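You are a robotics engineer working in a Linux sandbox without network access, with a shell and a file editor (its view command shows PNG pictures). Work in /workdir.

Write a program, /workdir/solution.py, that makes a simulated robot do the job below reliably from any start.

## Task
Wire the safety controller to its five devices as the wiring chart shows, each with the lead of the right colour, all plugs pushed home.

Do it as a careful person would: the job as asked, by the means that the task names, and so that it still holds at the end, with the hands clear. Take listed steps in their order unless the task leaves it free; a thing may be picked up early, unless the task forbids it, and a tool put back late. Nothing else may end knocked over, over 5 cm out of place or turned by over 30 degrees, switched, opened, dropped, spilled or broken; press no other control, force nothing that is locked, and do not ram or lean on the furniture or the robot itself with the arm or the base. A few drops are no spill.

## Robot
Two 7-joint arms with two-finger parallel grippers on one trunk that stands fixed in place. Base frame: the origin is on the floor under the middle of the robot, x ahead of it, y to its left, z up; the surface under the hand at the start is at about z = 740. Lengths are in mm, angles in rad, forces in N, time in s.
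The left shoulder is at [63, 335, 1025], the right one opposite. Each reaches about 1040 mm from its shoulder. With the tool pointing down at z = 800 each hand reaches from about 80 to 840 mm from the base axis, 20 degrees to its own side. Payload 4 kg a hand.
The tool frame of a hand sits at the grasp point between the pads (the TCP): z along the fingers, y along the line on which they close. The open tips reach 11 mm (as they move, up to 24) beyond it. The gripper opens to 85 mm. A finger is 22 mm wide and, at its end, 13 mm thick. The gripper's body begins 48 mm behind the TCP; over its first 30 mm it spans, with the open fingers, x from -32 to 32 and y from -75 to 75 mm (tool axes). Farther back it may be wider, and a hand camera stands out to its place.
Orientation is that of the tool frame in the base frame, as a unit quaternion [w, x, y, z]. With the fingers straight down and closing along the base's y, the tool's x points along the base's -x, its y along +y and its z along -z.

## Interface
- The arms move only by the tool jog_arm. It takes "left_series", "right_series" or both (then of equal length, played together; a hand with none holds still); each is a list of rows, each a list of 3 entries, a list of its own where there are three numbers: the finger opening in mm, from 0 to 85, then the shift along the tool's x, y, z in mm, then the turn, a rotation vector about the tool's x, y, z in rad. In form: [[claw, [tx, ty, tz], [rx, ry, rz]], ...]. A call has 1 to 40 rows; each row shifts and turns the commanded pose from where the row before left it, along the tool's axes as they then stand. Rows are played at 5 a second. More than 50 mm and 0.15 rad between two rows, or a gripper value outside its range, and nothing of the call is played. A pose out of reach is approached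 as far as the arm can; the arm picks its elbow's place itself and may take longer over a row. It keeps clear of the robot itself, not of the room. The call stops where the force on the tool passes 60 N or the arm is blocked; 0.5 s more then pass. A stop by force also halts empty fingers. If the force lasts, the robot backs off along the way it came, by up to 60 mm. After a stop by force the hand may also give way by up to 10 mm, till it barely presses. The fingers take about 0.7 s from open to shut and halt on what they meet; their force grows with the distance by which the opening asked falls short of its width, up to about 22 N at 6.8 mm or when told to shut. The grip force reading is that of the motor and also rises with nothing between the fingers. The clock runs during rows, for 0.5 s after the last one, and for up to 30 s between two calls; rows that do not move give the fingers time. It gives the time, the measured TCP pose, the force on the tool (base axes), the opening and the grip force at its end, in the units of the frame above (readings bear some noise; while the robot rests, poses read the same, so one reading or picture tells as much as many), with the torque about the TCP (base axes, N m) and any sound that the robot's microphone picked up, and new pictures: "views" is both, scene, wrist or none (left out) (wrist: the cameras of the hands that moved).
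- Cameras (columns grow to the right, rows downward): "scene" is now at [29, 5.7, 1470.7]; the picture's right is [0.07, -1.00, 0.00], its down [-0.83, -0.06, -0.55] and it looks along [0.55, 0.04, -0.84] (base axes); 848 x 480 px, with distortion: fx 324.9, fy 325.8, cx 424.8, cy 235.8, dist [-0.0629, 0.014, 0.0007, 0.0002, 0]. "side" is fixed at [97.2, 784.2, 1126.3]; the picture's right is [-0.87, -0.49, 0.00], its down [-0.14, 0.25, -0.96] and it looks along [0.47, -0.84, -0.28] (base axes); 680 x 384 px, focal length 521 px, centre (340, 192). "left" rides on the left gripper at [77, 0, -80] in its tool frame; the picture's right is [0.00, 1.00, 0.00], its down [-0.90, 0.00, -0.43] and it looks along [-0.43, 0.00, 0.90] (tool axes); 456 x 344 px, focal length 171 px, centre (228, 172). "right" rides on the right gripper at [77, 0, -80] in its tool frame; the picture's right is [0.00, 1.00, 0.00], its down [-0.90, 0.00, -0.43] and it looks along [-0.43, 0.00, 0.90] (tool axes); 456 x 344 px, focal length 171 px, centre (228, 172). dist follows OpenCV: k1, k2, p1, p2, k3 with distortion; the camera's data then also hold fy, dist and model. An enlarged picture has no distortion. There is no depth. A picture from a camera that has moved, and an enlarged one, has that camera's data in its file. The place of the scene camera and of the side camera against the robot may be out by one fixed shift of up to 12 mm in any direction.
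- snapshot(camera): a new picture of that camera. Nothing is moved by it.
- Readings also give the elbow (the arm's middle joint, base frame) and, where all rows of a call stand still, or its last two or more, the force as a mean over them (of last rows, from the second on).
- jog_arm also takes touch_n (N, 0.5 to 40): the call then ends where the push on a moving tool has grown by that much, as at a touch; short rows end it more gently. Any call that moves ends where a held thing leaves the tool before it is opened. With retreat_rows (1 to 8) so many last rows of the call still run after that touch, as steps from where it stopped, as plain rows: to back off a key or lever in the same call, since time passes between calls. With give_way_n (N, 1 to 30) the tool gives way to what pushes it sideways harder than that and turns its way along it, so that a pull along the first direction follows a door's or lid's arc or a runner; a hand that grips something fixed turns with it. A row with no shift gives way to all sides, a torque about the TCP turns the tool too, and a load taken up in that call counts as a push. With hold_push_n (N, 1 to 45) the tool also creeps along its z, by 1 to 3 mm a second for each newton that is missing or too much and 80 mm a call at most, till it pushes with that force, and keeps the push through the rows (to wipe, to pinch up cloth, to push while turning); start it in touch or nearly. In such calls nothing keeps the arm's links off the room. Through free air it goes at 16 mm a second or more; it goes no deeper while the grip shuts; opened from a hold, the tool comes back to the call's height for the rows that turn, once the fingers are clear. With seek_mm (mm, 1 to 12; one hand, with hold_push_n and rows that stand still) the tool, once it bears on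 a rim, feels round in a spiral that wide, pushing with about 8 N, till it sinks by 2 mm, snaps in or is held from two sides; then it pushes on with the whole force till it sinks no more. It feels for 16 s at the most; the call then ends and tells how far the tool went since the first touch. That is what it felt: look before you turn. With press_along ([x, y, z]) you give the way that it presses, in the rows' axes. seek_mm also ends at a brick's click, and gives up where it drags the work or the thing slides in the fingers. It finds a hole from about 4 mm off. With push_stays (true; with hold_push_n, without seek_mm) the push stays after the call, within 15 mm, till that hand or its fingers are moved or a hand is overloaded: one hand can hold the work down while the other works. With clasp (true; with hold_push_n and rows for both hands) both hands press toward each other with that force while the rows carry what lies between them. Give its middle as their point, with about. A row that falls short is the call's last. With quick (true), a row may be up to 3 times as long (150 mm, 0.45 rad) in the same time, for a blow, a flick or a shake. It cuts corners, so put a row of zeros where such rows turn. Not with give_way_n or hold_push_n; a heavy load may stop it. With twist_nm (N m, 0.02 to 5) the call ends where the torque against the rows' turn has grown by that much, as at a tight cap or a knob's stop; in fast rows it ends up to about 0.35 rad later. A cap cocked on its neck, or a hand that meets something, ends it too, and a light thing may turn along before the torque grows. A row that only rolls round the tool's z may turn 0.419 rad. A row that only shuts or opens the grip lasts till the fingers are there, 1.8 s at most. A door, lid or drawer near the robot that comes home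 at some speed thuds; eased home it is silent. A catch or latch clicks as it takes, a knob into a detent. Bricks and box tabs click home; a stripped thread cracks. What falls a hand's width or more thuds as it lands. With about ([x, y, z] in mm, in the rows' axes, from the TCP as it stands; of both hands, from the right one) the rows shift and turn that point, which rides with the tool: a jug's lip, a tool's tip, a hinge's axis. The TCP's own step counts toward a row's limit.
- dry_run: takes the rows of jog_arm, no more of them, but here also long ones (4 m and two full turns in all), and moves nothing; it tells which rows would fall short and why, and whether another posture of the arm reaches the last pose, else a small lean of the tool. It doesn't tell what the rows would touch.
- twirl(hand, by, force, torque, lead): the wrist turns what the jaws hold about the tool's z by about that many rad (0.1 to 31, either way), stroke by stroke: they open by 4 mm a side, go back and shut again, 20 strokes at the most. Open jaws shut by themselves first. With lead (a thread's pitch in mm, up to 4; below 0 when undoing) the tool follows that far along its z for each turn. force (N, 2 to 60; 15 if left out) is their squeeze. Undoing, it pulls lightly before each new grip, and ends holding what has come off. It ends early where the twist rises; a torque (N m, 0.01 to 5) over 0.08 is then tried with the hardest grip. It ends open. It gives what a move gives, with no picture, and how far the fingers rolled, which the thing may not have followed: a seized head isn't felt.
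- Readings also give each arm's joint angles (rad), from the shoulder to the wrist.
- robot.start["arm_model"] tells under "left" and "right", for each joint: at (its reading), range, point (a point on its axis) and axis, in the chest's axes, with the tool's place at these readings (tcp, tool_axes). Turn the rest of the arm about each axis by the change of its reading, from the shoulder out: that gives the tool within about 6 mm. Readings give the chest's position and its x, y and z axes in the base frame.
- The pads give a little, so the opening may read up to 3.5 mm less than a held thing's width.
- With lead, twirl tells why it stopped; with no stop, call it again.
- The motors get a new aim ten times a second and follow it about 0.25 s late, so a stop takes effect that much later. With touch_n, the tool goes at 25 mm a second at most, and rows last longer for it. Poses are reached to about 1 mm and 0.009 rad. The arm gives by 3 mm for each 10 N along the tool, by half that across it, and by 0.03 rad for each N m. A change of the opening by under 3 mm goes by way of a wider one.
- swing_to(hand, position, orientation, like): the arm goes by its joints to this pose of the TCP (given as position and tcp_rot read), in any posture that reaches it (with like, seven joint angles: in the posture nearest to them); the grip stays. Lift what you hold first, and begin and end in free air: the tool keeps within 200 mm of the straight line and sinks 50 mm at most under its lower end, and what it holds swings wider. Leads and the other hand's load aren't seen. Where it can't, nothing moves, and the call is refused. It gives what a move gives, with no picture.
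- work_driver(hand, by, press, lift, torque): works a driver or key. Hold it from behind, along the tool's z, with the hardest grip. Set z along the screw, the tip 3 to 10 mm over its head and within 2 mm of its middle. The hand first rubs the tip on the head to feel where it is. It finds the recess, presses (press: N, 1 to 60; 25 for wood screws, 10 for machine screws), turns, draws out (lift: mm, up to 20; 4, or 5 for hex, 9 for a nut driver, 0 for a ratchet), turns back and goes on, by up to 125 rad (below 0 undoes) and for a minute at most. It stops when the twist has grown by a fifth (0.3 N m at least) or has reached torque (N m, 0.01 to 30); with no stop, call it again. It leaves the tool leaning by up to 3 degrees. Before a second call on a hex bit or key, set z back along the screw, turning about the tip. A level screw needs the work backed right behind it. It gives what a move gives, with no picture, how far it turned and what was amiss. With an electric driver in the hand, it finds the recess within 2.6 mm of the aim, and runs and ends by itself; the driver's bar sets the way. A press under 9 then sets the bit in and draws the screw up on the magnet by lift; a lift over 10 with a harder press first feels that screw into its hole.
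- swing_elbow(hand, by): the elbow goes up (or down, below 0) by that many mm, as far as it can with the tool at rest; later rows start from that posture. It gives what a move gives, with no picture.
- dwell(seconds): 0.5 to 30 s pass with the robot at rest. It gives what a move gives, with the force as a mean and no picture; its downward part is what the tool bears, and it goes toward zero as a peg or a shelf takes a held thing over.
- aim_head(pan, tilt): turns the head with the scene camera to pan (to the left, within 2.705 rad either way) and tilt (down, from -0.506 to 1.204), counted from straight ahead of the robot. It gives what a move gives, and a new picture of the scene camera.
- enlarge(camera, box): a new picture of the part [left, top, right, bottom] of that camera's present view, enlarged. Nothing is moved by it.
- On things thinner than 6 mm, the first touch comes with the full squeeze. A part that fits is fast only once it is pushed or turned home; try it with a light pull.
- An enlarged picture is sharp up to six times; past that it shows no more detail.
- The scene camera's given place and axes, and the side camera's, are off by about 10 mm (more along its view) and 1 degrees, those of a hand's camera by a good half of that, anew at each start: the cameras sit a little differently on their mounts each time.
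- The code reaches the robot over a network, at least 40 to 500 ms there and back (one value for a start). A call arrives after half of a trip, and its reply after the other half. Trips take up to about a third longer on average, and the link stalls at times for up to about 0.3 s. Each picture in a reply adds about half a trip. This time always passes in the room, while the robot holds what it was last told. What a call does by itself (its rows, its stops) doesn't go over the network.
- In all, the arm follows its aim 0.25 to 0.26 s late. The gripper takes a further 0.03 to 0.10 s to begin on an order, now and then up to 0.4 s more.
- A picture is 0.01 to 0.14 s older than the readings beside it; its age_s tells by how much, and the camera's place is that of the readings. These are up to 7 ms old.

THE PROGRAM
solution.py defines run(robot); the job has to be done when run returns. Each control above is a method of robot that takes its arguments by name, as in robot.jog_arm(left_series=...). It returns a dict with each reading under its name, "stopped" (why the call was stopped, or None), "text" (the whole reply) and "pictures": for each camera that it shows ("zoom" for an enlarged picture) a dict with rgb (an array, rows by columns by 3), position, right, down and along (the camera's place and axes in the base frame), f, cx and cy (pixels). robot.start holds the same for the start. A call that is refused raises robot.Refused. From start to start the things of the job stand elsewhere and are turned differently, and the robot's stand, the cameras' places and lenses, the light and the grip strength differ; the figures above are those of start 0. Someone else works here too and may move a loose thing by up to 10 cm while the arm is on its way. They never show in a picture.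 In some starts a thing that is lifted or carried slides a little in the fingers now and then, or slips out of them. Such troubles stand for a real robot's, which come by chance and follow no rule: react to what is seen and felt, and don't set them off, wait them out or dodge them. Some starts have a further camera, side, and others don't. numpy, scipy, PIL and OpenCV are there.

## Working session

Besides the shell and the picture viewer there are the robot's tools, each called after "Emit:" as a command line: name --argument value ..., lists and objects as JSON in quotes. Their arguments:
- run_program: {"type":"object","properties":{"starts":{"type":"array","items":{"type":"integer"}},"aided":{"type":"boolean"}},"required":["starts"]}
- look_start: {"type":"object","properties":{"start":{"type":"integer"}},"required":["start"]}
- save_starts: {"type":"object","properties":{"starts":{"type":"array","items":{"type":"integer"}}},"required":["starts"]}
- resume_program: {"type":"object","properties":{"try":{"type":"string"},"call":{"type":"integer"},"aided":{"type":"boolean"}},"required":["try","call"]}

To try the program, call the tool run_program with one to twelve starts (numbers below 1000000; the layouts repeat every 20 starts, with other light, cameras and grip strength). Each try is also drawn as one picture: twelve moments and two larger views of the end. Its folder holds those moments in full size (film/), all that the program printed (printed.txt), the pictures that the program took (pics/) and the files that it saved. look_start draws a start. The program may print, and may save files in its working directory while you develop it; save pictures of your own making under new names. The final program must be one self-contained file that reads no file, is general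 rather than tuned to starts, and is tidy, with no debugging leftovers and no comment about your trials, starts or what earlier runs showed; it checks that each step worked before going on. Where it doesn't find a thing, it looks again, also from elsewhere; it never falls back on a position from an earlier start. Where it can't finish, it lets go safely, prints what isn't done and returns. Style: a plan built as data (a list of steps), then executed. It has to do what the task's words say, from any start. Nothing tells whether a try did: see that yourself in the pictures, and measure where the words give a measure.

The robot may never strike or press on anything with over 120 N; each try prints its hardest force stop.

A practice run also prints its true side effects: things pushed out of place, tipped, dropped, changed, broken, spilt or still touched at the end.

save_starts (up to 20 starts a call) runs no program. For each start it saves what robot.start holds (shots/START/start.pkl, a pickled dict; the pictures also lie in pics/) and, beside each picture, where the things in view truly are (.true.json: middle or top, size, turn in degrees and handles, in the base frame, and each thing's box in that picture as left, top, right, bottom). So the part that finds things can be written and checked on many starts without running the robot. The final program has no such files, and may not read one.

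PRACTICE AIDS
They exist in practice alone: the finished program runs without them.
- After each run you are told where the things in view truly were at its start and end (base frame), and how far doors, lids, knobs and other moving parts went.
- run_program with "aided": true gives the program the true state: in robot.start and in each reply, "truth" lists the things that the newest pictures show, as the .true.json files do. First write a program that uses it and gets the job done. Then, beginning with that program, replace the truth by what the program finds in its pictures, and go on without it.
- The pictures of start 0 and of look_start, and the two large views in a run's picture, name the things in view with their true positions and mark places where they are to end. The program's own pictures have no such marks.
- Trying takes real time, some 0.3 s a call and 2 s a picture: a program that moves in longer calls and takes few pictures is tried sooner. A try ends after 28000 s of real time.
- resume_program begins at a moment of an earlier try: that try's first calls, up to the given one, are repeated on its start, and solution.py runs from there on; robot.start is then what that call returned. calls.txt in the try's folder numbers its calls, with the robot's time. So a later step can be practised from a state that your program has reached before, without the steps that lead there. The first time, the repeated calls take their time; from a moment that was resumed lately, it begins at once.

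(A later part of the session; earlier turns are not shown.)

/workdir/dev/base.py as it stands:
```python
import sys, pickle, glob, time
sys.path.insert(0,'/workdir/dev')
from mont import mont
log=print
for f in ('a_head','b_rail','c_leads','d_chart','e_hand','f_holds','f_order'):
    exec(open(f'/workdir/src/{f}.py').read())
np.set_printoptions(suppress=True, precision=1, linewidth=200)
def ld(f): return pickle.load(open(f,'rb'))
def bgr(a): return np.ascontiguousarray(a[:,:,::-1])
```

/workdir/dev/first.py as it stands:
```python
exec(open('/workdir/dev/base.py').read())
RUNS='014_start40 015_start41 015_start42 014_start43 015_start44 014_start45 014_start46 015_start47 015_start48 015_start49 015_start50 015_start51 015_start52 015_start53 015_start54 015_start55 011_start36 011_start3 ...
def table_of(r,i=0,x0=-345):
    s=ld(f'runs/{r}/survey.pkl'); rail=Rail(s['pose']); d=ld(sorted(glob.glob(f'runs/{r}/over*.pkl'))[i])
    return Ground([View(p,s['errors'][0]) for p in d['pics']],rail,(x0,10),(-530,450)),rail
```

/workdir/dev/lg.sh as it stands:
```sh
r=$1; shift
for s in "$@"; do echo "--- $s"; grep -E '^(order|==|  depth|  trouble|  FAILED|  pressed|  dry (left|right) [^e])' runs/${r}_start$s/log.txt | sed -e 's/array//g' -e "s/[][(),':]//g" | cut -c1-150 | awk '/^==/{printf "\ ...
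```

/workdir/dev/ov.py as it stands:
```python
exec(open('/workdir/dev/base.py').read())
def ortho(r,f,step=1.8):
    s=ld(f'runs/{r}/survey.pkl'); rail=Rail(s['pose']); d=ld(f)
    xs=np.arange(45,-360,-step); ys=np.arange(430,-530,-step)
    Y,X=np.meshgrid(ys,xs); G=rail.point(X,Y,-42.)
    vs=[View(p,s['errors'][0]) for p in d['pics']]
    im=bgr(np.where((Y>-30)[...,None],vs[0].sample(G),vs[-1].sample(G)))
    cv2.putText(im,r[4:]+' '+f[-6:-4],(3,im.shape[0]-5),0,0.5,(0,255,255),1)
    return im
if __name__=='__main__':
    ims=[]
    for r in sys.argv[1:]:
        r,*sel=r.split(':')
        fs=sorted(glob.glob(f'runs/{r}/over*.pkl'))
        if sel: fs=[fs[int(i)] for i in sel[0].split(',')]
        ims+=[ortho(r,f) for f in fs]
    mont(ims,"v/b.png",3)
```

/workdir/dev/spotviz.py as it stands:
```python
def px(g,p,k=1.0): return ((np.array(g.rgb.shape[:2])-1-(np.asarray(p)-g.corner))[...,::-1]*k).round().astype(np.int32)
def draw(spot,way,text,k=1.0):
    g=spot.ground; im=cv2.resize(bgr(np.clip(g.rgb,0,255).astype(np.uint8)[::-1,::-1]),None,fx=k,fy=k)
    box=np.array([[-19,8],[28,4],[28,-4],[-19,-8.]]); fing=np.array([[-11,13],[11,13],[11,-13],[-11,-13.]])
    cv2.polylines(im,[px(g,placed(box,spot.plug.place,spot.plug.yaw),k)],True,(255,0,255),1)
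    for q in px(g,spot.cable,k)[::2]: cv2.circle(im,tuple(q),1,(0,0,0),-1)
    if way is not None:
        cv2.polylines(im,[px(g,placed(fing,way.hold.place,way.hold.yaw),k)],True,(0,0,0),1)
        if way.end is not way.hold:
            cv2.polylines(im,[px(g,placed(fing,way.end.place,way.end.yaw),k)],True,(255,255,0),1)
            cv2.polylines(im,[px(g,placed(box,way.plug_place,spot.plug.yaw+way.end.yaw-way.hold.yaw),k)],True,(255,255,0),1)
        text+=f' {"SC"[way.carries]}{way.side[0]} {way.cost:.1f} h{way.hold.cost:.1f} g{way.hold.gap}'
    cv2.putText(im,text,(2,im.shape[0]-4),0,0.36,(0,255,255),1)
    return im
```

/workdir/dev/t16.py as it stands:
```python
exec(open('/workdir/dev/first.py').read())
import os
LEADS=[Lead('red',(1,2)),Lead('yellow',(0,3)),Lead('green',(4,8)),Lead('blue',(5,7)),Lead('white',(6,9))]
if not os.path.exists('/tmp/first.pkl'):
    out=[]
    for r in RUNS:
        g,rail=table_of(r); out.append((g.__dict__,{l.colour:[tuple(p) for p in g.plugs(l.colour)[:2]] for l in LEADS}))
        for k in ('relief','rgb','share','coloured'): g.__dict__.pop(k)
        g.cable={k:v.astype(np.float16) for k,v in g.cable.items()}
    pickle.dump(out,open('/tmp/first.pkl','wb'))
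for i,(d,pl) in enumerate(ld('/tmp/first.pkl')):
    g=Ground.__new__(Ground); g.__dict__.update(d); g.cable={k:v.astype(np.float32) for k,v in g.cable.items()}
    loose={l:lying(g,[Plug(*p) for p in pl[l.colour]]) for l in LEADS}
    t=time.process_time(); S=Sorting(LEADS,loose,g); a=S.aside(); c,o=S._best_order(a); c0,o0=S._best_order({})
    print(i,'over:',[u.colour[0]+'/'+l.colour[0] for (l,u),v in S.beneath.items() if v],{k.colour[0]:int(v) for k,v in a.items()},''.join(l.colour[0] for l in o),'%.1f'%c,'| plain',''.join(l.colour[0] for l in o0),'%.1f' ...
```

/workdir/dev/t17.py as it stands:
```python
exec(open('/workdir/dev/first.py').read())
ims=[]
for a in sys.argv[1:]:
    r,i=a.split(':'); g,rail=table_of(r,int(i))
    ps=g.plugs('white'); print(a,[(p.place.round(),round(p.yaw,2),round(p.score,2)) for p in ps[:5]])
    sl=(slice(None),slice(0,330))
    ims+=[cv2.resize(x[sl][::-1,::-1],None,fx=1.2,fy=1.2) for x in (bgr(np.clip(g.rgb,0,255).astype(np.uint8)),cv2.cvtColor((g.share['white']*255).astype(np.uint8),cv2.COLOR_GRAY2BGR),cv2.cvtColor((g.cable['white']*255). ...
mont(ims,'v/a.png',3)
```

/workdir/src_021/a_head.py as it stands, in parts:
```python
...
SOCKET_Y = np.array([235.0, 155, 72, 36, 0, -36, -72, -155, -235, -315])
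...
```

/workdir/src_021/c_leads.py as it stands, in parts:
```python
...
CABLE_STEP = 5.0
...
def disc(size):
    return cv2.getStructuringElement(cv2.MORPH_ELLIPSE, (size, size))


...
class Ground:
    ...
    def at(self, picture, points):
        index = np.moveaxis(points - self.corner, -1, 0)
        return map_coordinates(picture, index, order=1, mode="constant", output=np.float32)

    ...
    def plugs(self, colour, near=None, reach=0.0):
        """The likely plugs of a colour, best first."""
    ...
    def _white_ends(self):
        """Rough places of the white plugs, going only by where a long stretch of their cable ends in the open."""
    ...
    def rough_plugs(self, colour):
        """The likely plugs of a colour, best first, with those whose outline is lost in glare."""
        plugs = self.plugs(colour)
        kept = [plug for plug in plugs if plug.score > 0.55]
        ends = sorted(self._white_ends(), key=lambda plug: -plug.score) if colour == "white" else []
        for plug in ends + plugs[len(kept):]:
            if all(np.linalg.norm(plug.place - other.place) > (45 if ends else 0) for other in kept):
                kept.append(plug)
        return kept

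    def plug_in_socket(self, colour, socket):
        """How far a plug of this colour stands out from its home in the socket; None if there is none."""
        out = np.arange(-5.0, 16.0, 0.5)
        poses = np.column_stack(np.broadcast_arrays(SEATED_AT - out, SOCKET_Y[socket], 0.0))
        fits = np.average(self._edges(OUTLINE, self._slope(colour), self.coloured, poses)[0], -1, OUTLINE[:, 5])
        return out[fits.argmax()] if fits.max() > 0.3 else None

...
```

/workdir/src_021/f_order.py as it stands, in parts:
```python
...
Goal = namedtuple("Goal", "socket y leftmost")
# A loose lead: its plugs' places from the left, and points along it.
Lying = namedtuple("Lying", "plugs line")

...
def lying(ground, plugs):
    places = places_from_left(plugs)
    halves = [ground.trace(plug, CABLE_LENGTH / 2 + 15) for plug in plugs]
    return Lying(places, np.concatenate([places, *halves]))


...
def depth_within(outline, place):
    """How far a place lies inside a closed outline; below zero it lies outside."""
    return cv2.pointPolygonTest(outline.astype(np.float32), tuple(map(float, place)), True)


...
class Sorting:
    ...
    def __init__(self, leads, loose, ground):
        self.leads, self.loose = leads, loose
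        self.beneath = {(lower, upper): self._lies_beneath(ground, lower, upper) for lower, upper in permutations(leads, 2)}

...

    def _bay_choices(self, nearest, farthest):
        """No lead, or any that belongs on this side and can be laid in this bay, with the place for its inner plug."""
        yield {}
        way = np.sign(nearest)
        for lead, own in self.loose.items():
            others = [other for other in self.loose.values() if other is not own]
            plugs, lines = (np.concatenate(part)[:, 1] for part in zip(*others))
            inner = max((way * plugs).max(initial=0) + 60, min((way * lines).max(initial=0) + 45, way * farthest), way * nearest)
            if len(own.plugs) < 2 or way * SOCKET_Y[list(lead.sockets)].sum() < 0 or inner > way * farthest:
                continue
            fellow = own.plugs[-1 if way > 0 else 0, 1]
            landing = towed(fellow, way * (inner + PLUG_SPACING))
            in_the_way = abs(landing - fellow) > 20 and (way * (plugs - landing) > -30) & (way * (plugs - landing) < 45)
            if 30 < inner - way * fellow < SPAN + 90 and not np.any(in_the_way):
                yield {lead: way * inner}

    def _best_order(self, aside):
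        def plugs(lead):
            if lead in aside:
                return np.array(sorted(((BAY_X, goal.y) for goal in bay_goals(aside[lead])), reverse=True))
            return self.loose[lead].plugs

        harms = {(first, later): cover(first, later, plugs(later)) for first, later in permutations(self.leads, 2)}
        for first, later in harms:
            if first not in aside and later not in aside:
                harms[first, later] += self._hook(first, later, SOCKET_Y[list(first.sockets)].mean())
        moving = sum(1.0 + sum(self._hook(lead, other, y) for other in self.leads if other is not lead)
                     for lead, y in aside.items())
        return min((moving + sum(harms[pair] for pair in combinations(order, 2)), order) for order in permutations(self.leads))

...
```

```bash
cd /workdir; bash dev/lg.sh 021 61 67 70 72 75 76 77 | grep -E -v 'Carry . [0-2]\.[0-9] plug [0-9.]+ h1[26]0( via309)? (\| depth [^|]* True)?$' | cut -c1-190
```

```text
--- 61
 |order aside {white -395}
== white None -138. -181. 0.94 Carry r 0.8 plug 1.5 h160 |order b7 b5 r2 r1 y0 y3 g4 g8 w6 w9
== yellow 0 -88. -15. -0.25 Carry l 18.2 plug 6.5 h90 via309 30. 20. 0.00 | trouble the fingers closed to 0.0 mm
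== yellow 0 -85. -10. -0.07 Carry l 14.3 plug 6.5 h90 via309 20. 10. 0.00 | depth 17.8 -0.6 2.1 True
== yellow 3 -129. -119. -0.84 Carry r 0.0 plug 6.5 h90 | depth 17.8 0.7 1.7 True
== white 9 -124. -370. -1.24 Carry r 0.1 plug 1.5 h160 | depth 18.5 -0.5 1.3 True |order 

r1:0.5 r2:0.5 y0:0.0 y3:1.0 g4:1.5 g8:0.5 b5:1.5 b7:0.5 w6:1.0 w9:0.0 
 10 heard: snap' 
--- 67
 |order aside {} |order b7 b5 r2 r1 y0 y3 g4 g8 w6 w9
== yellow 3 -101. -26. -1.15 Carry r 1.3 plug 6.5 h160 -10. 20. 0.00 | depth 18.7 -0.2 1.7 True
== white 6 -85. -198. 0.54 Carry l 2.9 plug 6.5 h90 20. 20. 0.00 | depth 15.7 -1.7 2.7 False | depth 15.9 -2.1 4.3 False | trouble the plug did not snap in
== white 6 -38. -183. -0.18 Shift l 5.7 cable42 0.5 -60. 10. 0.00
== white 6 -98. -173. -0.17 Carry r 0.1 plug 6.5 h90 | depth 17.8 -2.3 1.1 True
== white 9 -66. -239. -0.40 Shift l 14.1 cable102 0.5 -50. 0. 0.00
== white 9 -111. -240. -0.76 Carry r 0.0 plug 6.5 h160 | depth 19.4 -0.7 1.3 True |order 

r1:0.5 r2:0.5 y0:0.0 y3:-0.5 g4:2.0 g8:0.5 b5:0.5 b7:0.5 w6:-1.0 w9:-1.5 
 10 heard: snap' 
--- 70
 |order aside {white -395}
== white None -139. -90. 1.28 Shift l 3.7 plug 6.5 0. 30. -1.28
== white None -132. -67. 0.83 Carry r 0.4 plug 1.5 h160 |order b7 b5 r2 r1 y0 y3 g4 g8 w9 w6
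== blue 7 -51. 74. 0.54 Shift l 4.1 cable43 0.5 -70. -10. 0.00
== yellow 0 -49. -26. -0.06 Shift l 7.2 cable82 0.5 -50. 20. 0.00
== yellow 3 -91. -26. -1.06 Carry r 1.3 plug 6.5 h160 -10. 20. 0.00 | depth 19.2 0.6 2.2 True
== white 9 -115. -376. -0.04 Shift l 3.5 cable42 0.5 -20. 30. 0.00
== white 6 -119. -408. 0.28 Carry r 0.1 plug 1.5 h160 | depth 17.8 0.2 0.7 True |order 

r1:0.0 r2:-0.5 y0:-0.5 y3:0.0 g4:0.5 g8:0.0 b5:0.0 b7:0.0 w6:-0.5 w9:-1.5 
 10 heard: snap' 
--- 72
 |order aside {white -395}
== white None -153. -185. 0.96 Carry r 0.8 plug 1.5 h160 |order b7 b5 r2 r1 y0 y3 g4 g8 w6 w9
== red 1 -46. 252. 0.48 Shift l 4.2 cable43 0.5 -80. 0. 0.00
== yellow 0 -93. 0. 0.58 Carry l 0.0 plug 1.5 h90 via309 | depth 16.8 0.2 0.9 True
== yellow 3 -168. -75. -1.50 Carry r 3.1 plug 6.5 h90 -20. -10. 0.00 | depth 17.2 0.1 1.8 True
== white 9 -117. -382. -1.11 Carry r 0.1 plug 1.5 h160 | depth 18.8 0.6 1.5 True |order 

r1:-1.0 r2:0.5 y0:-0.5 y3:0.0 g4:0.0 g8:0.0 b5:0.5 b7:0.0 w6:0.5 w9:-1.0 
 10 heard: snap' 
--- 75
 |order aside {white -395}
== white None -167. -152. 1.07 Carry r 1.4 plug 1.5 h160 |order b7 b5 r2 r1 y0 y3 g4 g8 w6 w9
== blue 7 -117. 57. 0.66 Carry l 0.1 plug 1.5 h120 | trouble the plug slipped out of the fingers
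== yellow 0 -68. -108. 0.17 Carry l 25.4 plug 6.5 h90 10. 20. -0.09 | trouble the fingers closed to 0.3 mm
== yellow 0 -86. -119. -0.53 Carry l 14.4 plug 6.5 h90 0. 40. 0.00 | trouble the fingers closed to 0.0 mm
== yellow 0 -89. -151. -0.60 Carry l 13.8 plug 6.5 h90 -20. -40. 0.00 | trouble the fingers closed to 0.0 mm
== yellow 0 -85. -152. -0.78 Shift l 17.9 cable92 0.5 -30. 20. 0.00
== yellow 0 -114. -137. -0.78 Carry l 8.7 plug 6.5 h90 -30. -30. 0.00 | depth 16.2 0.7 1.4 True
== yellow 3 -93. -138. -1.19 Carry r 4.5 plug 6.5 h90 | depth 22.1 1.1 2.5 True
== white 9 -125. -371. -1.19 Carry r 0.1 plug 1.5 h160 | depth 20.1 0.6 1.2 True |order 

r1:0.0 r2:0.0 y0:-0.5 y3:0.5 g4:1.5 g8:0.0 b5:0.5 b7:0.5 w6:0.5 w9:0.5 
 10 heard: snap' 
--- 76
 |order aside {white -412}
== white None -117. -214. 0.87 Carry r 0.5 plug 1.5 h160 |order b7 b5 r2 r1 y0 y3 g4 g8 w6 w9
== yellow 0 -110. -37. 0.11 Shift l 12.3 cable122 0.5 -10. 30. 0.00
== yellow 3 -109. -32. -1.18 Shift r 3.8 cable42 0.5 0. 50. 0.00 | trouble the fingers closed to 0.0 mm
== yellow 3 -96. -27. -1.11 Carry r 1.3 plug 6.5 h160 0. 20. 0.00 | depth 19.2 0.9 2. True
== white 9 -125. -379. -1.26 Carry r 0.1 plug 1.5 h160 | depth 18.1 0. 1.1 True |order 

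r1:0.0 r2:0.5 y0:0.0 y3:0.0 g4:0.5 g8:0.5 b5:0.5 b7:0.5 w6:-1.5 w9:-2.5 
 10 heard: snap' 
--- 77
 |order aside {white -430}
== white None -176. -287. 0.75 Carry r 0.3 plug 1.5 h160 |order b7 b5 r2 r1 y0 y3 g4 g8 w6 w9
== blue 5 -56. 87. 0.73 Shift l 4.0 cable42 0.5 -60. 0. 0.00
== yellow 0 -72. -27. 0.27 Carry l 12.0 plug 6.5 h90 via309 0. 20. 0.00 | depth 17.8 0. 1.3 True
== yellow 3 -76. -33. -1.05 Carry r 1.3 plug 1.5 h160 -10. 20. 0.00 | depth 18.4 0.3 1. True
== green 8 -59. -293. -1.02 Shift l 5.2 cable63 0.5 -40. 60. 0.00
== green 8 -96. -232. -0.97 Carry r 0.0 plug 1.5 h90 | depth 17. -0.2 1.2 True
== white 9 -126. -393. -1.03 Carry r 0.0 plug 1.5 h160 | depth 19. -0.1 1.2 True |order 

r1:0.0 r2:0.0 y0:0.0 y3:1.5 g4:2.0 g8:0.5 b5:1.5 b7:0.5 w6:0.0 w9:-0.5 
 10 heard: snap' 
```

```bash
cd /workdir; python dev/ov.py 021_start70:2,3,-3 021_start75:4,5,6,8,9,11 021_start61:5,8,10; grep -B8 slipped runs/021_start75/log.txt | sed -e "s/[][(),':]//g" | tr -s ' ' | cut -c1-160; python dev/t17.py 021_start70:3 021_start70:-3 | sed 's/np.float64//g'
```

```text
== blue 7 -117. 57. 0.66 Carry l 0.1 plug 1.5 h120 
 left t 185.9 p 518.4 133.2 840.4 F -0.3 1.5 0.3 w 0.0 None 
 left t 189.0 p 518.8 131.6 782.6 F 0.0 -0.6 0.3 w 0.0 None 5
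 left t 190.8 p 518.7 131.4 782.2 F -0.5 -0.4 -0.3 w 26.4 None 
 left t 192.6 p 519.5 132.4 766. F -0.3 0.0 -0.9 w 26.4 None 5
 down 0.9 1.9 -0.8
 left t 194.3 p 519.5 132.3 766.4 F 0.4 -0.4 0.5 w 15.9 None 
 left t 198.0 p 524.4 123. 832.4 F -0.6 0.4 0.3 w 0.0 stopped in row 5 left hand the held thing left the tool; the commanded pose is now the measured one 4
 trouble the plug slipped out of the fingers
021_start70:3 [(array([-111., -379.]), (-0.14), (0.74)), (array([-123., -405.]), (0.42), (0.47)), (array([-31.,  82.]), (0.36), (0.35)), (array([-128., -342.]), (-2.85), (0.35)), (array([-36., -89.]), (-0.0), (0.28))]
021_start70:-3 [(array([-111., -379.]), (-0.15), (0.73)), (array([-123., -405.]), (0.42), (0.47)), (array([-39., -25.]), (-0.24), (0.25))]
```

View /workdir/v/b.png

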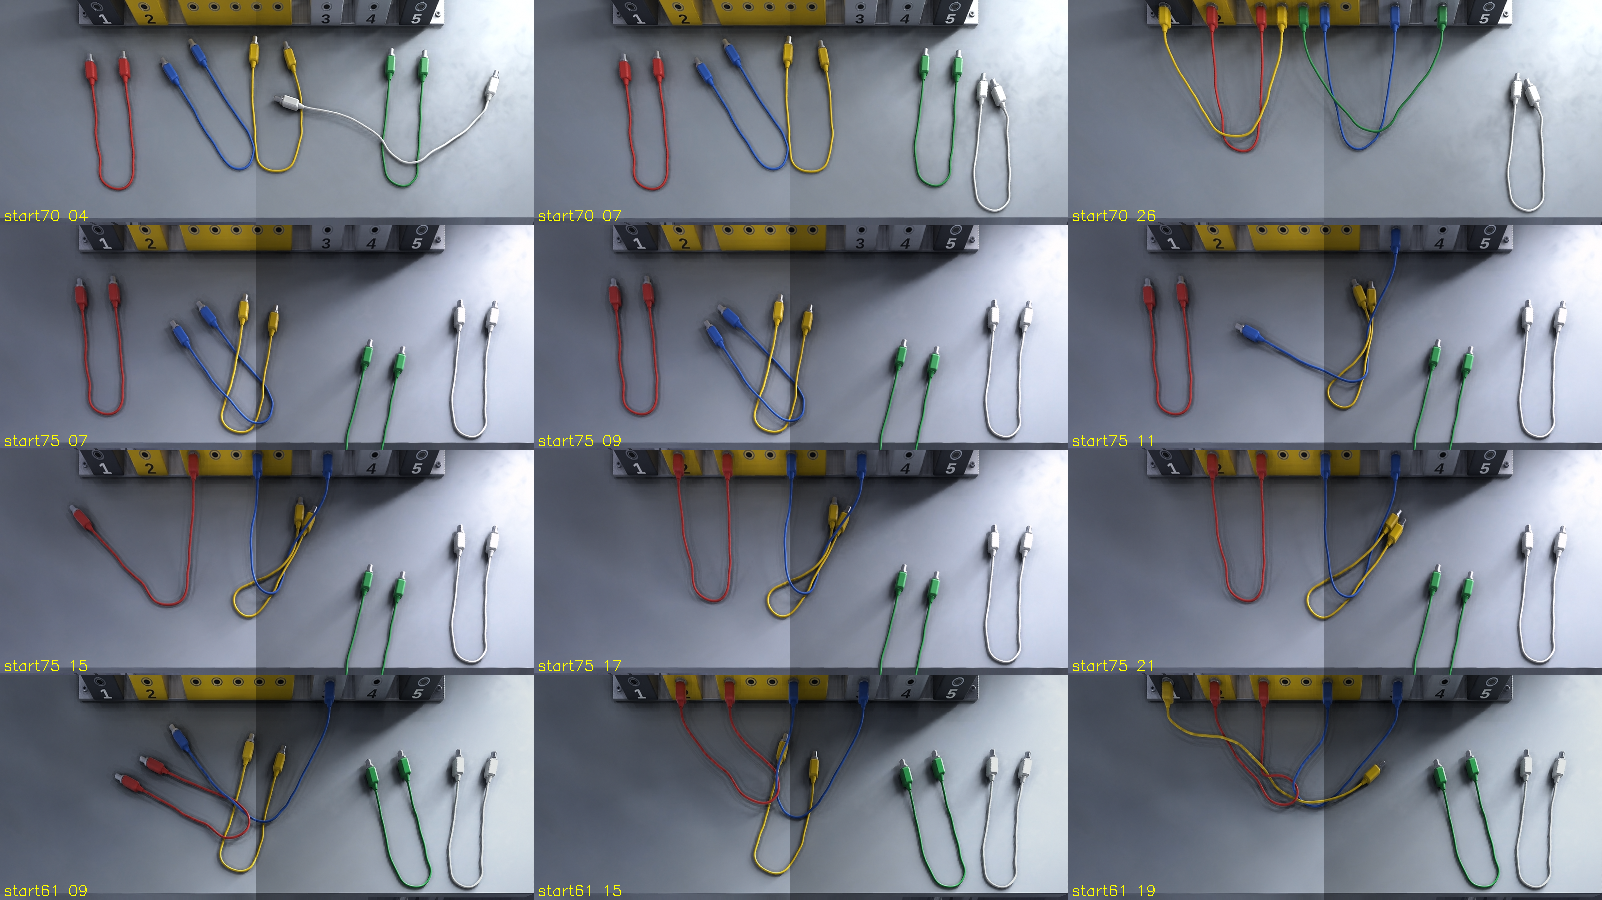

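```bash
cd /workdir; for s in 021_start61 021_start75 021_start76 020_start65 021_start60; do echo $s; grep -B7 'trouble the fingers' runs/$s/log.txt | grep -E '==|down|trouble|stopped' | sed -e "s/[][(),':]//g" -e 's/array//' -e 's/stopped in row.*hand//' | tr -s ' ' | cut -c1-110 | head -16; done; grep -n -B12 'trouble the fingers' runs/021_start75/log.txt | grep kept;  grep -n -B14 'trouble the fingers' runs/021_start61/log.txt | grep kept; grep -n -B14 'trouble the fingers' runs/021_start76/log.txt | grep kept
```

```text
021_start61
== yellow 0 -88. -15. -0.25 Carry l 18.2 plug 6.5 h90 via309 30. 20. 0.00
 left t 377.3 p 496.4 16.8 781.7 F 1.6 0.4 1.2 w 25.6 the force on the tool changed by as much as was asked; t
 down 1.9 -0.9 9.4
 trouble the fingers closed to 0.0 mm
021_start75
== yellow 0 -68. -108. 0.17 Carry l 25.4 plug 6.5 h90 10. 20. -0.09
 left t 454.3 p 564.9 -30.1 781.6 F 0.2 0.9 1.2 w 26.0 the force on the tool changed by as much as was asked; 
 down 0.5 0.6 9.8
 trouble the fingers closed to 0.3 mm
== yellow 0 -86. -119. -0.53 Carry l 14.4 plug 6.5 h90 0. 40. 0.00
 left t 485.8 p 548.5 -34.7 781.4 F -0.4 -0.1 1.6 w 25.9 the force on the tool changed by as much as was asked
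 down 0.4 -0. 9.6
 trouble the fingers closed to 0.0 mm
== yellow 0 -89. -151. -0.60 Carry l 13.8 plug 6.5 h90 -20. -40. 0.00
 left t 517.4 p 545.7 -65.8 781.8 F 1.0 -1.5 0.4 w 25.7 the force on the tool changed by as much as was asked;
 down 0.2 -0. 10. 
 trouble the fingers closed to 0.0 mm
021_start76
== yellow 3 -109. -32. -1.18 Shift r 3.8 cable42 0.5 0. 50. 0.00
 right t 452.2 p 516. 37.6 767.6 F 0.5 -1.4 2.0 w 16.0 the force on the tool changed by as much as was asked; 
 down 0.2 -0.6 3.2
 trouble the fingers closed to 0.0 mm
020_start65
== white None -100. -197. 0.97 Shift r 15.1 cable102 0.5 -10. 30. 0.00
 right t 150.8 p 426.6 -347.2 768. F 0.1 -0.3 2.7 w 16.2 the force on the tool changed by as much as was asked
 down -0.6 -0.5 3.2
 trouble the fingers closed to 0.0 mm
021_start60
== white 9 -198. -118. 2.88 Shift r 43.8 cable52 0.5 -20. -110. -1.44
 right t 716.2 p 496.4 -1.7 773.1 F 0.9 -2.2 2.3 w 15.9 the force on the tool changed by as much as was asked;
 down 0.8 0.2 8.4
 trouble the fingers closed to 0.0 mm
== white 9 -239. -122. 2.07 Shift r 10.6 cable51 0.5 -50. -20. -1.04
 right t 783.9 p 433.7 -33.3 768.4 F 0.0 0.1 2.0 w 15.9 the force on the tool changed by as much as was asked;
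 down 0.2 0.1 3.7
 trouble the fingers closed to 0.0 mm
== white 9 -270. -147. 2.16 Shift r 13.0 cable52 0.5 10. -70. -1.08
 right t 850.0 p 404.1 -58.5 768.2 F 0.0 -1.0 0.9 w 16.1 the force on the tool changed by as much as was asked
 down 0.5 0.4 3.5
 trouble the fingers closed to 0.0 mm
== white 9 -272. -138. 2.31 Shift r 16.0 cable52 0.5 -40. 50. -1.15
 right t 885.8 p 408.4 -44.5 768.2 F -0.2 -0.7 2.9 w 16.0 the force on the tool changed by as much as was aske
 down 0.4 0.8 3.5
 trouble the fingers closed to 0.0 mm
162-  kept over017
164-  kept near018
179-  kept over019
181-  kept near020
196-  kept over021
198-  kept near022
144-  kept over015
146-  kept near016
181-  kept over018
183-  kept near019
```

```bash
cd /workdir; python dev/nv.py 021_start75:18,20,22,24 021_start61:16,18 021_start76:19,21
```

```text
[0.5 0.4 0.5 0.4 0.4 0.3 0.4]
```

View /workdir/v/a.png

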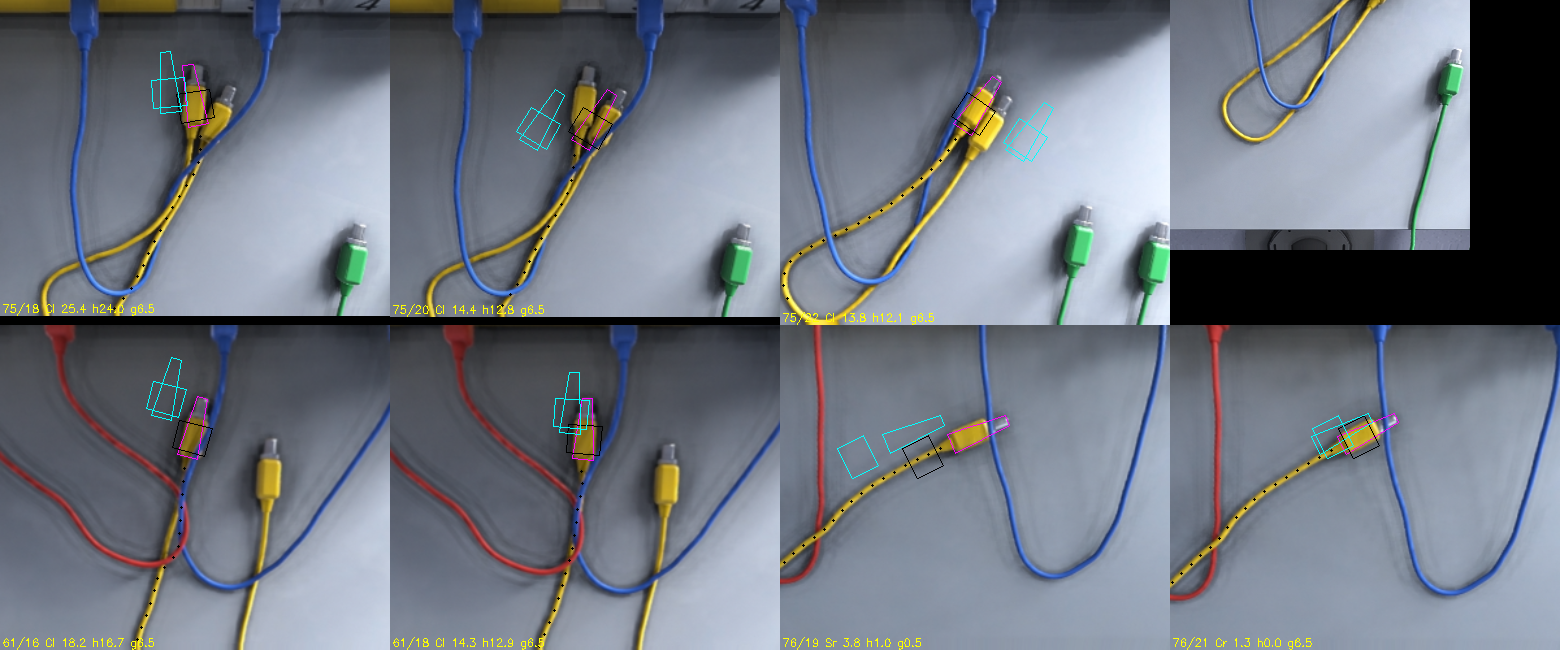

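```bash
cd /workdir; for a in "015 55" "014 45" "015 52" "015 41" "014 46"; do bash dev/lg.sh $a | grep -E '^(---| \|order|== (blue|yellow|red))' | awk '{if ($1=="==") {t=""; if ($0~/trouble/) t="!"; printf "%s%s:%s%.0f%s ", substr($2,1,1),$3,substr($7,1,1),$9,t} else printf "\n%s\n", substr($0,1,100)}' | grep -v order | tr '\n' ' '; echo; done; python dev/ov.py 015_start55:2,3,4 014_start45:2,3,4
```

```text
 --- 55  y0:C0 y3:C0 b7:S4 b7:C0 b5:C3! b5:S5 b5:C0 r2:S8 r2:C0 r1:C0  
 --- 45  b7:P0 b5:P0 r2:P0 r1:P0 y0:P0 y3:S21 y3:P0  
 --- 52  y0:C0 y3:C1 b7:S20 b7:S20 b7:C0 b5:C0 r2:S4 r2:C0 r1:S4 r1:C0  
 --- 41  b7:C0 b5:C0 r2:C0 r1:C0 y0:C19 y3:S24 y3:S16!  
 --- 46  y0:P0 y3:S6 y3:P0 b7:S8 b7:P0 b5:P0 r2:S6 r2:P0 r1:S2 r1:P0! r1:S7 r1:P0  
```

View /workdir/v/b.png

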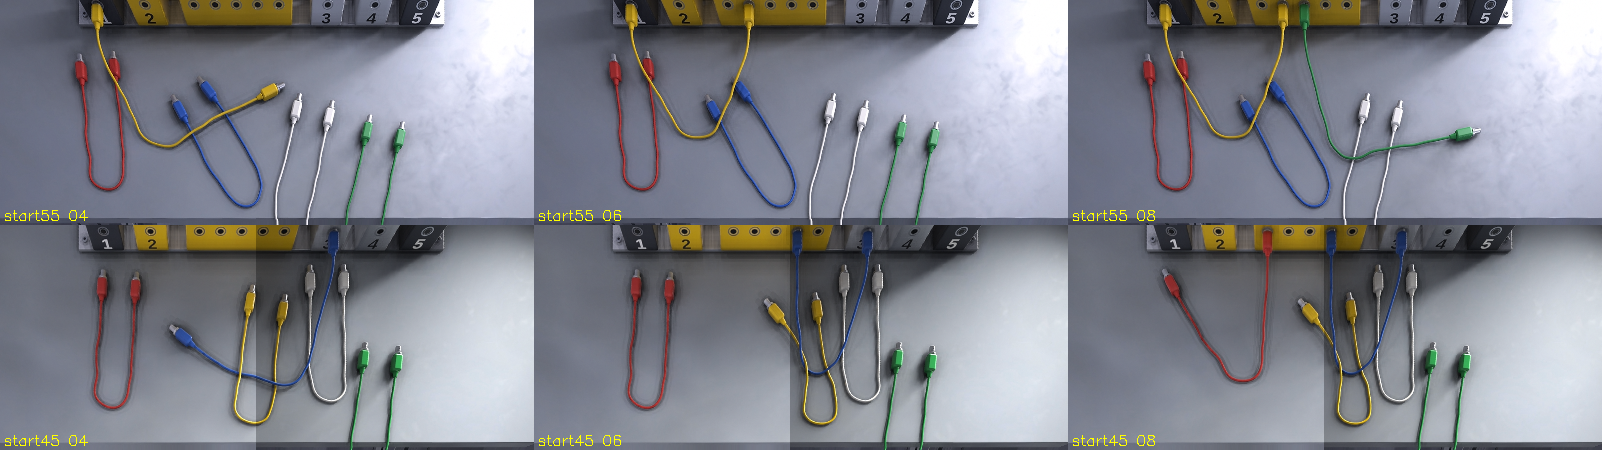

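```bash
cd /workdir; python - <<'E'
s=open('src/f_order.py').read()
def rep(a,b,new):
    global s
    i=s.index(a); j=s.index(b,i) if b else len(s)
    s=s[:i]+new+s[j:]
s=s.replace('''# A loose lead: its plugs' places from the left, and points along it.
Lying = namedtuple("Lying", "plugs line")''','''# A loose lead: its plugs' places from the left, points all along it, and its cable as followed from each plug.
Lying = namedtuple("Lying", "plugs line halves")''')
s=s.replace("return Lying(places, np.concatenate([places, *halves]))","return Lying(places, np.concatenate([places, *halves]), halves)")
rep("        self.beneath = {","    def _bay_choices",'''        self.beneath = {pair: self._beneath(ground, *pair) for pair in permutations(leads, 2)}

    def _beneath(self, ground, lower, upper):
        """From 0 to 1, how firmly one lead lies beneath another: a loop's tip slides out, a plug's neck does not."""
        firmness = 0.0
        for half in self.loose[lower].halves if len(self.loose[upper].plugs) else ():
            points = np.concatenate([np.linspace(a, b, int(CABLE_STEP), endpoint=False) for a, b in zip(half, half[1:])])
            hidden = ((ground.at(ground.cable[upper.colour], points) > 0.6)
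                      & (ground.at(ground.cable[lower.colour], points) < 0.3))
            crossings = np.flatnonzero(np.convolve(hidden, np.ones(5), "same") >= 3)
            if len(crossings):
                firmness = max(firmness, np.interp(crossings[0], (70, 170), (1.0, 0.2)))
        return firmness

    def _hook(self, lower, upper, ys):
        """How likely a lead that is taken to these places is to drag along one that lies on it."""
        if not self.beneath[lower, upper]:
            return 0.0
        own, other = self.loose[lower], self.loose[upper]
        loop = cv2.convexHull(own.line.astype(np.float32))
        swept = [own.plugs[:, 1].mean(), *ys]
        crosses = min(swept) - 30 < other.plugs[:, 1].mean() < max(swept) + 30
        caught = max(depth_within(loop, place) for place in other.plugs) > 0
        return self.beneath[lower, upper] * (2.5 if crosses or caught else 0.8)

''')
s=s.replace("            plugs, lines = (np.concatenate(part)[:, 1] for part in zip(*others))\n","""            plugs = np.concatenate([other.plugs[:, 1] for other in others])
            lines = np.concatenate([other.line[:, 1] for other in others])
""")
s=s.replace("self._hook(first, later, SOCKET_Y[list(first.sockets)].mean())","self._hook(first, later, SOCKET_Y[list(first.sockets)])")
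s=s.replace("self._hook(lead, other, y) for other","self._hook(lead, other, [y]) for other")
open('src/f_order.py','w').write(s)

s=open('src/c_leads.py').read()
rep("        kept = [plug for plug in plugs if plug.score > 0.55]","    def plug_in_socket",'''        kept = [plug for plug in plugs if plug.score > 0.55]
        ends = sorted(self._white_ends(), key=lambda plug: -plug.score) if colour == "white" else []
        for more, apart in ((ends, 45), (plugs[len(kept):], 22)):
            for plug in more:
                if all(np.linalg.norm(plug.place - other.place) > apart for other in kept):
                    kept.append(plug)
        return kept

''')
open('src/c_leads.py','w').write(s)
E
sed -i "s/\[u.colour\[0\]+'\/'+l.colour\[0\] for/[u.colour[0]+'\/'+l.colour[0]+'%.1f'%v for/" dev/t16.py; python dev/t16.py
```

```text
0 over: ['b/r1.0', 'w/g0.2', 'g/w0.6'] {'w': -395} brygw 3.5 | plain brygw 4.2 0.1s
1 over: ['b/r0.5', 'w/y0.3', 'r/b0.2'] {'w': -395} brygw 2.7 | plain brygw 4.5 0.1s
2 over: [] {'w': -430} brygw 2.3 | plain wbryg 4.1 0.1s
3 over: ['w/g1.0'] {'w': -395} brygw 2.4 | plain brywg 3.6 0.1s
4 over: ['g/w0.7'] {'g': -395} wbryg 3.5 | plain brygw 3.7 0.1s
5 over: ['b/y1.0', 'y/b0.4'] {'w': -395} brygw 3.6 | plain brywg 4.8 0.1s
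6 over: ['b/r0.9', 'r/b0.4'] {'w': -395} brygw 2.4 | plain wbryg 3.2 0.1s
7 over: ['g/w0.2'] {} brygw 3.2 | plain brygw 3.2 0.1s
8 over: [] {'w': -395} brygw 2.9 | plain brygw 4.4 0.1s
9 over: [] {'w': -417} brygw 2.1 | plain brygw 3.5 0.1s
10 over: ['w/y0.2', 'y/b0.5', 'w/b0.2'] {'w': -395} ybgrw 3.8 | plain ygwbr 4.9 0.1s
11 over: ['r/b0.2'] {'w': -395} brygw 3.1 | plain brygw 4.5 0.1s
12 over: ['b/y1.0', 'y/b0.6'] {'w': -395} brygw 3.7 | plain wbryg 5.0 0.1s
13 over: ['b/y0.9'] {'w': -395} brygw 2.4 | plain brygw 4.0 0.1s
14 over: ['w/y0.7'] {'w': -395} brygw 2.6 | plain wbryg 4.4 0.1s
15 over: ['b/y0.5', 'y/b1.0'] {'w': -395} brygw 4.8 | plain ywbgr 5.5 0.1s
16 over: ['y/w1.0'] {'w': -412} brygw 3.8 | plain rywbg 4.5 0.1s
17 over: ['w/y0.2'] {'w': -430} brygw 2.9 | plain wbryg 4.9 0.1s
18 over: [] {'w': -415} brygw 2.1 | plain wbryg 3.4 0.1s
19 over: ['r/b0.8'] {'w': -395} brygw 2.8 | plain brygw 4.2 0.1s
```

```bash
cd /workdir; python - <<'E'
s=open('src/f_order.py').read()
def rep(a,b,new):
    global s
    i=s.index(a); j=s.index(b,i) if b else len(s)
    s=s[:i]+new+s[j:]
rep("    def _beneath(self","    def _hook",'''    def _beneath(self, ground, lower, upper):
        """From 0 to 1, how firmly one lead lies beneath another: loops slide apart if they cross far from their plugs."""
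        firmness, on_top = 0.0, cv2.dilate(ground.cable[upper.colour], disc(9 if upper.colour == "white" else 1))
        for half in self.loose[lower].halves if len(self.loose[upper].plugs) else ():
            points = np.concatenate([np.linspace(a, b, 5, endpoint=False) for a, b in zip(half, half[1:])])
            hidden = (ground.at(on_top, points) > 0.6) & (ground.at(ground.cable[lower.colour], points) < 0.3)
            crossings = points[np.convolve(hidden, np.ones(5), "same") >= 3]
            from_plugs = sum(cdist(crossings, self.loose[lead].plugs).min(1) for lead in (lower, upper))
            firmness = np.interp(from_plugs, (190, 380), (1.0, 0.2)).max(initial=firmness)
        return firmness

''')
open('src/f_order.py','w').write(s)
E
python dev/t16.py
```

```text
0 over: ['b/r1.0', 'w/g1.0', 'g/w0.3'] {'w': -395} brygw 2.7 | plain wbryg 3.9 0.2s
1 over: ['b/r0.6', 'w/r0.2', 'w/y0.2', 'r/b0.2'] {'w': -395} brygw 2.7 | plain brygw 4.6 0.1s
2 over: [] {'w': -430} brygw 2.3 | plain wbryg 4.1 0.1s
3 over: ['w/g0.6'] {'w': -395} brygw 2.4 | plain brywg 3.6 0.1s
4 over: ['w/g0.2', 'g/w0.9'] {'g': -395} wbryg 3.7 | plain brygw 4.3 0.2s
5 over: ['b/y1.0', 'w/y0.6', 'y/b0.3', 'w/b0.2'] {'w': -395} brygw 3.5 | plain wbryg 4.8 0.2s
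6 over: ['b/r1.0', 'r/b0.3'] {'w': -395} brygw 2.3 | plain wbryg 3.1 0.2s
7 over: ['g/w0.6'] {} brygw 3.2 | plain brygw 3.2 0.2s
8 over: [] {'w': -395} brygw 2.9 | plain brygw 4.4 0.2s
9 over: [] {'w': -417} brygw 2.1 | plain brygw 3.5 0.2s
10 over: ['w/y0.4', 'y/b0.5', 'w/b0.9'] {'w': -395} ybgrw 3.8 | plain ygwbr 5.3 0.2s
11 over: ['r/b0.6'] {'r': 310, 'w': -395} brygw 3.6 | plain brygw 5.6 0.1s
12 over: ['b/y1.0', 'w/y1.0', 'y/b0.6', 'w/b0.7'] {'w': -395} brygw 3.6 | plain wbryg 4.9 0.1s
13 over: ['b/y0.8', 'w/y0.6'] {'w': -395} brygw 2.4 | plain wbryg 4.3 0.1s
14 over: ['w/y0.8'] {'w': -395} brygw 2.6 | plain wbryg 4.4 0.1s
15 over: ['b/y0.6', 'y/b1.0'] {'w': -395} brygw 4.8 | plain wbryg 5.6 0.1s
16 over: ['y/w1.0'] {'w': -412} brygw 3.8 | plain rywbg 4.5 0.1s
17 over: ['w/y0.5'] {'w': -430} brygw 2.9 | plain wbryg 4.9 0.1s
18 over: [] {'w': -415} brygw 2.1 | plain wbryg 3.4 0.2s
19 over: ['r/b0.8'] {'w': -395} brygw 2.8 | plain brygw 4.2 0.2s
```

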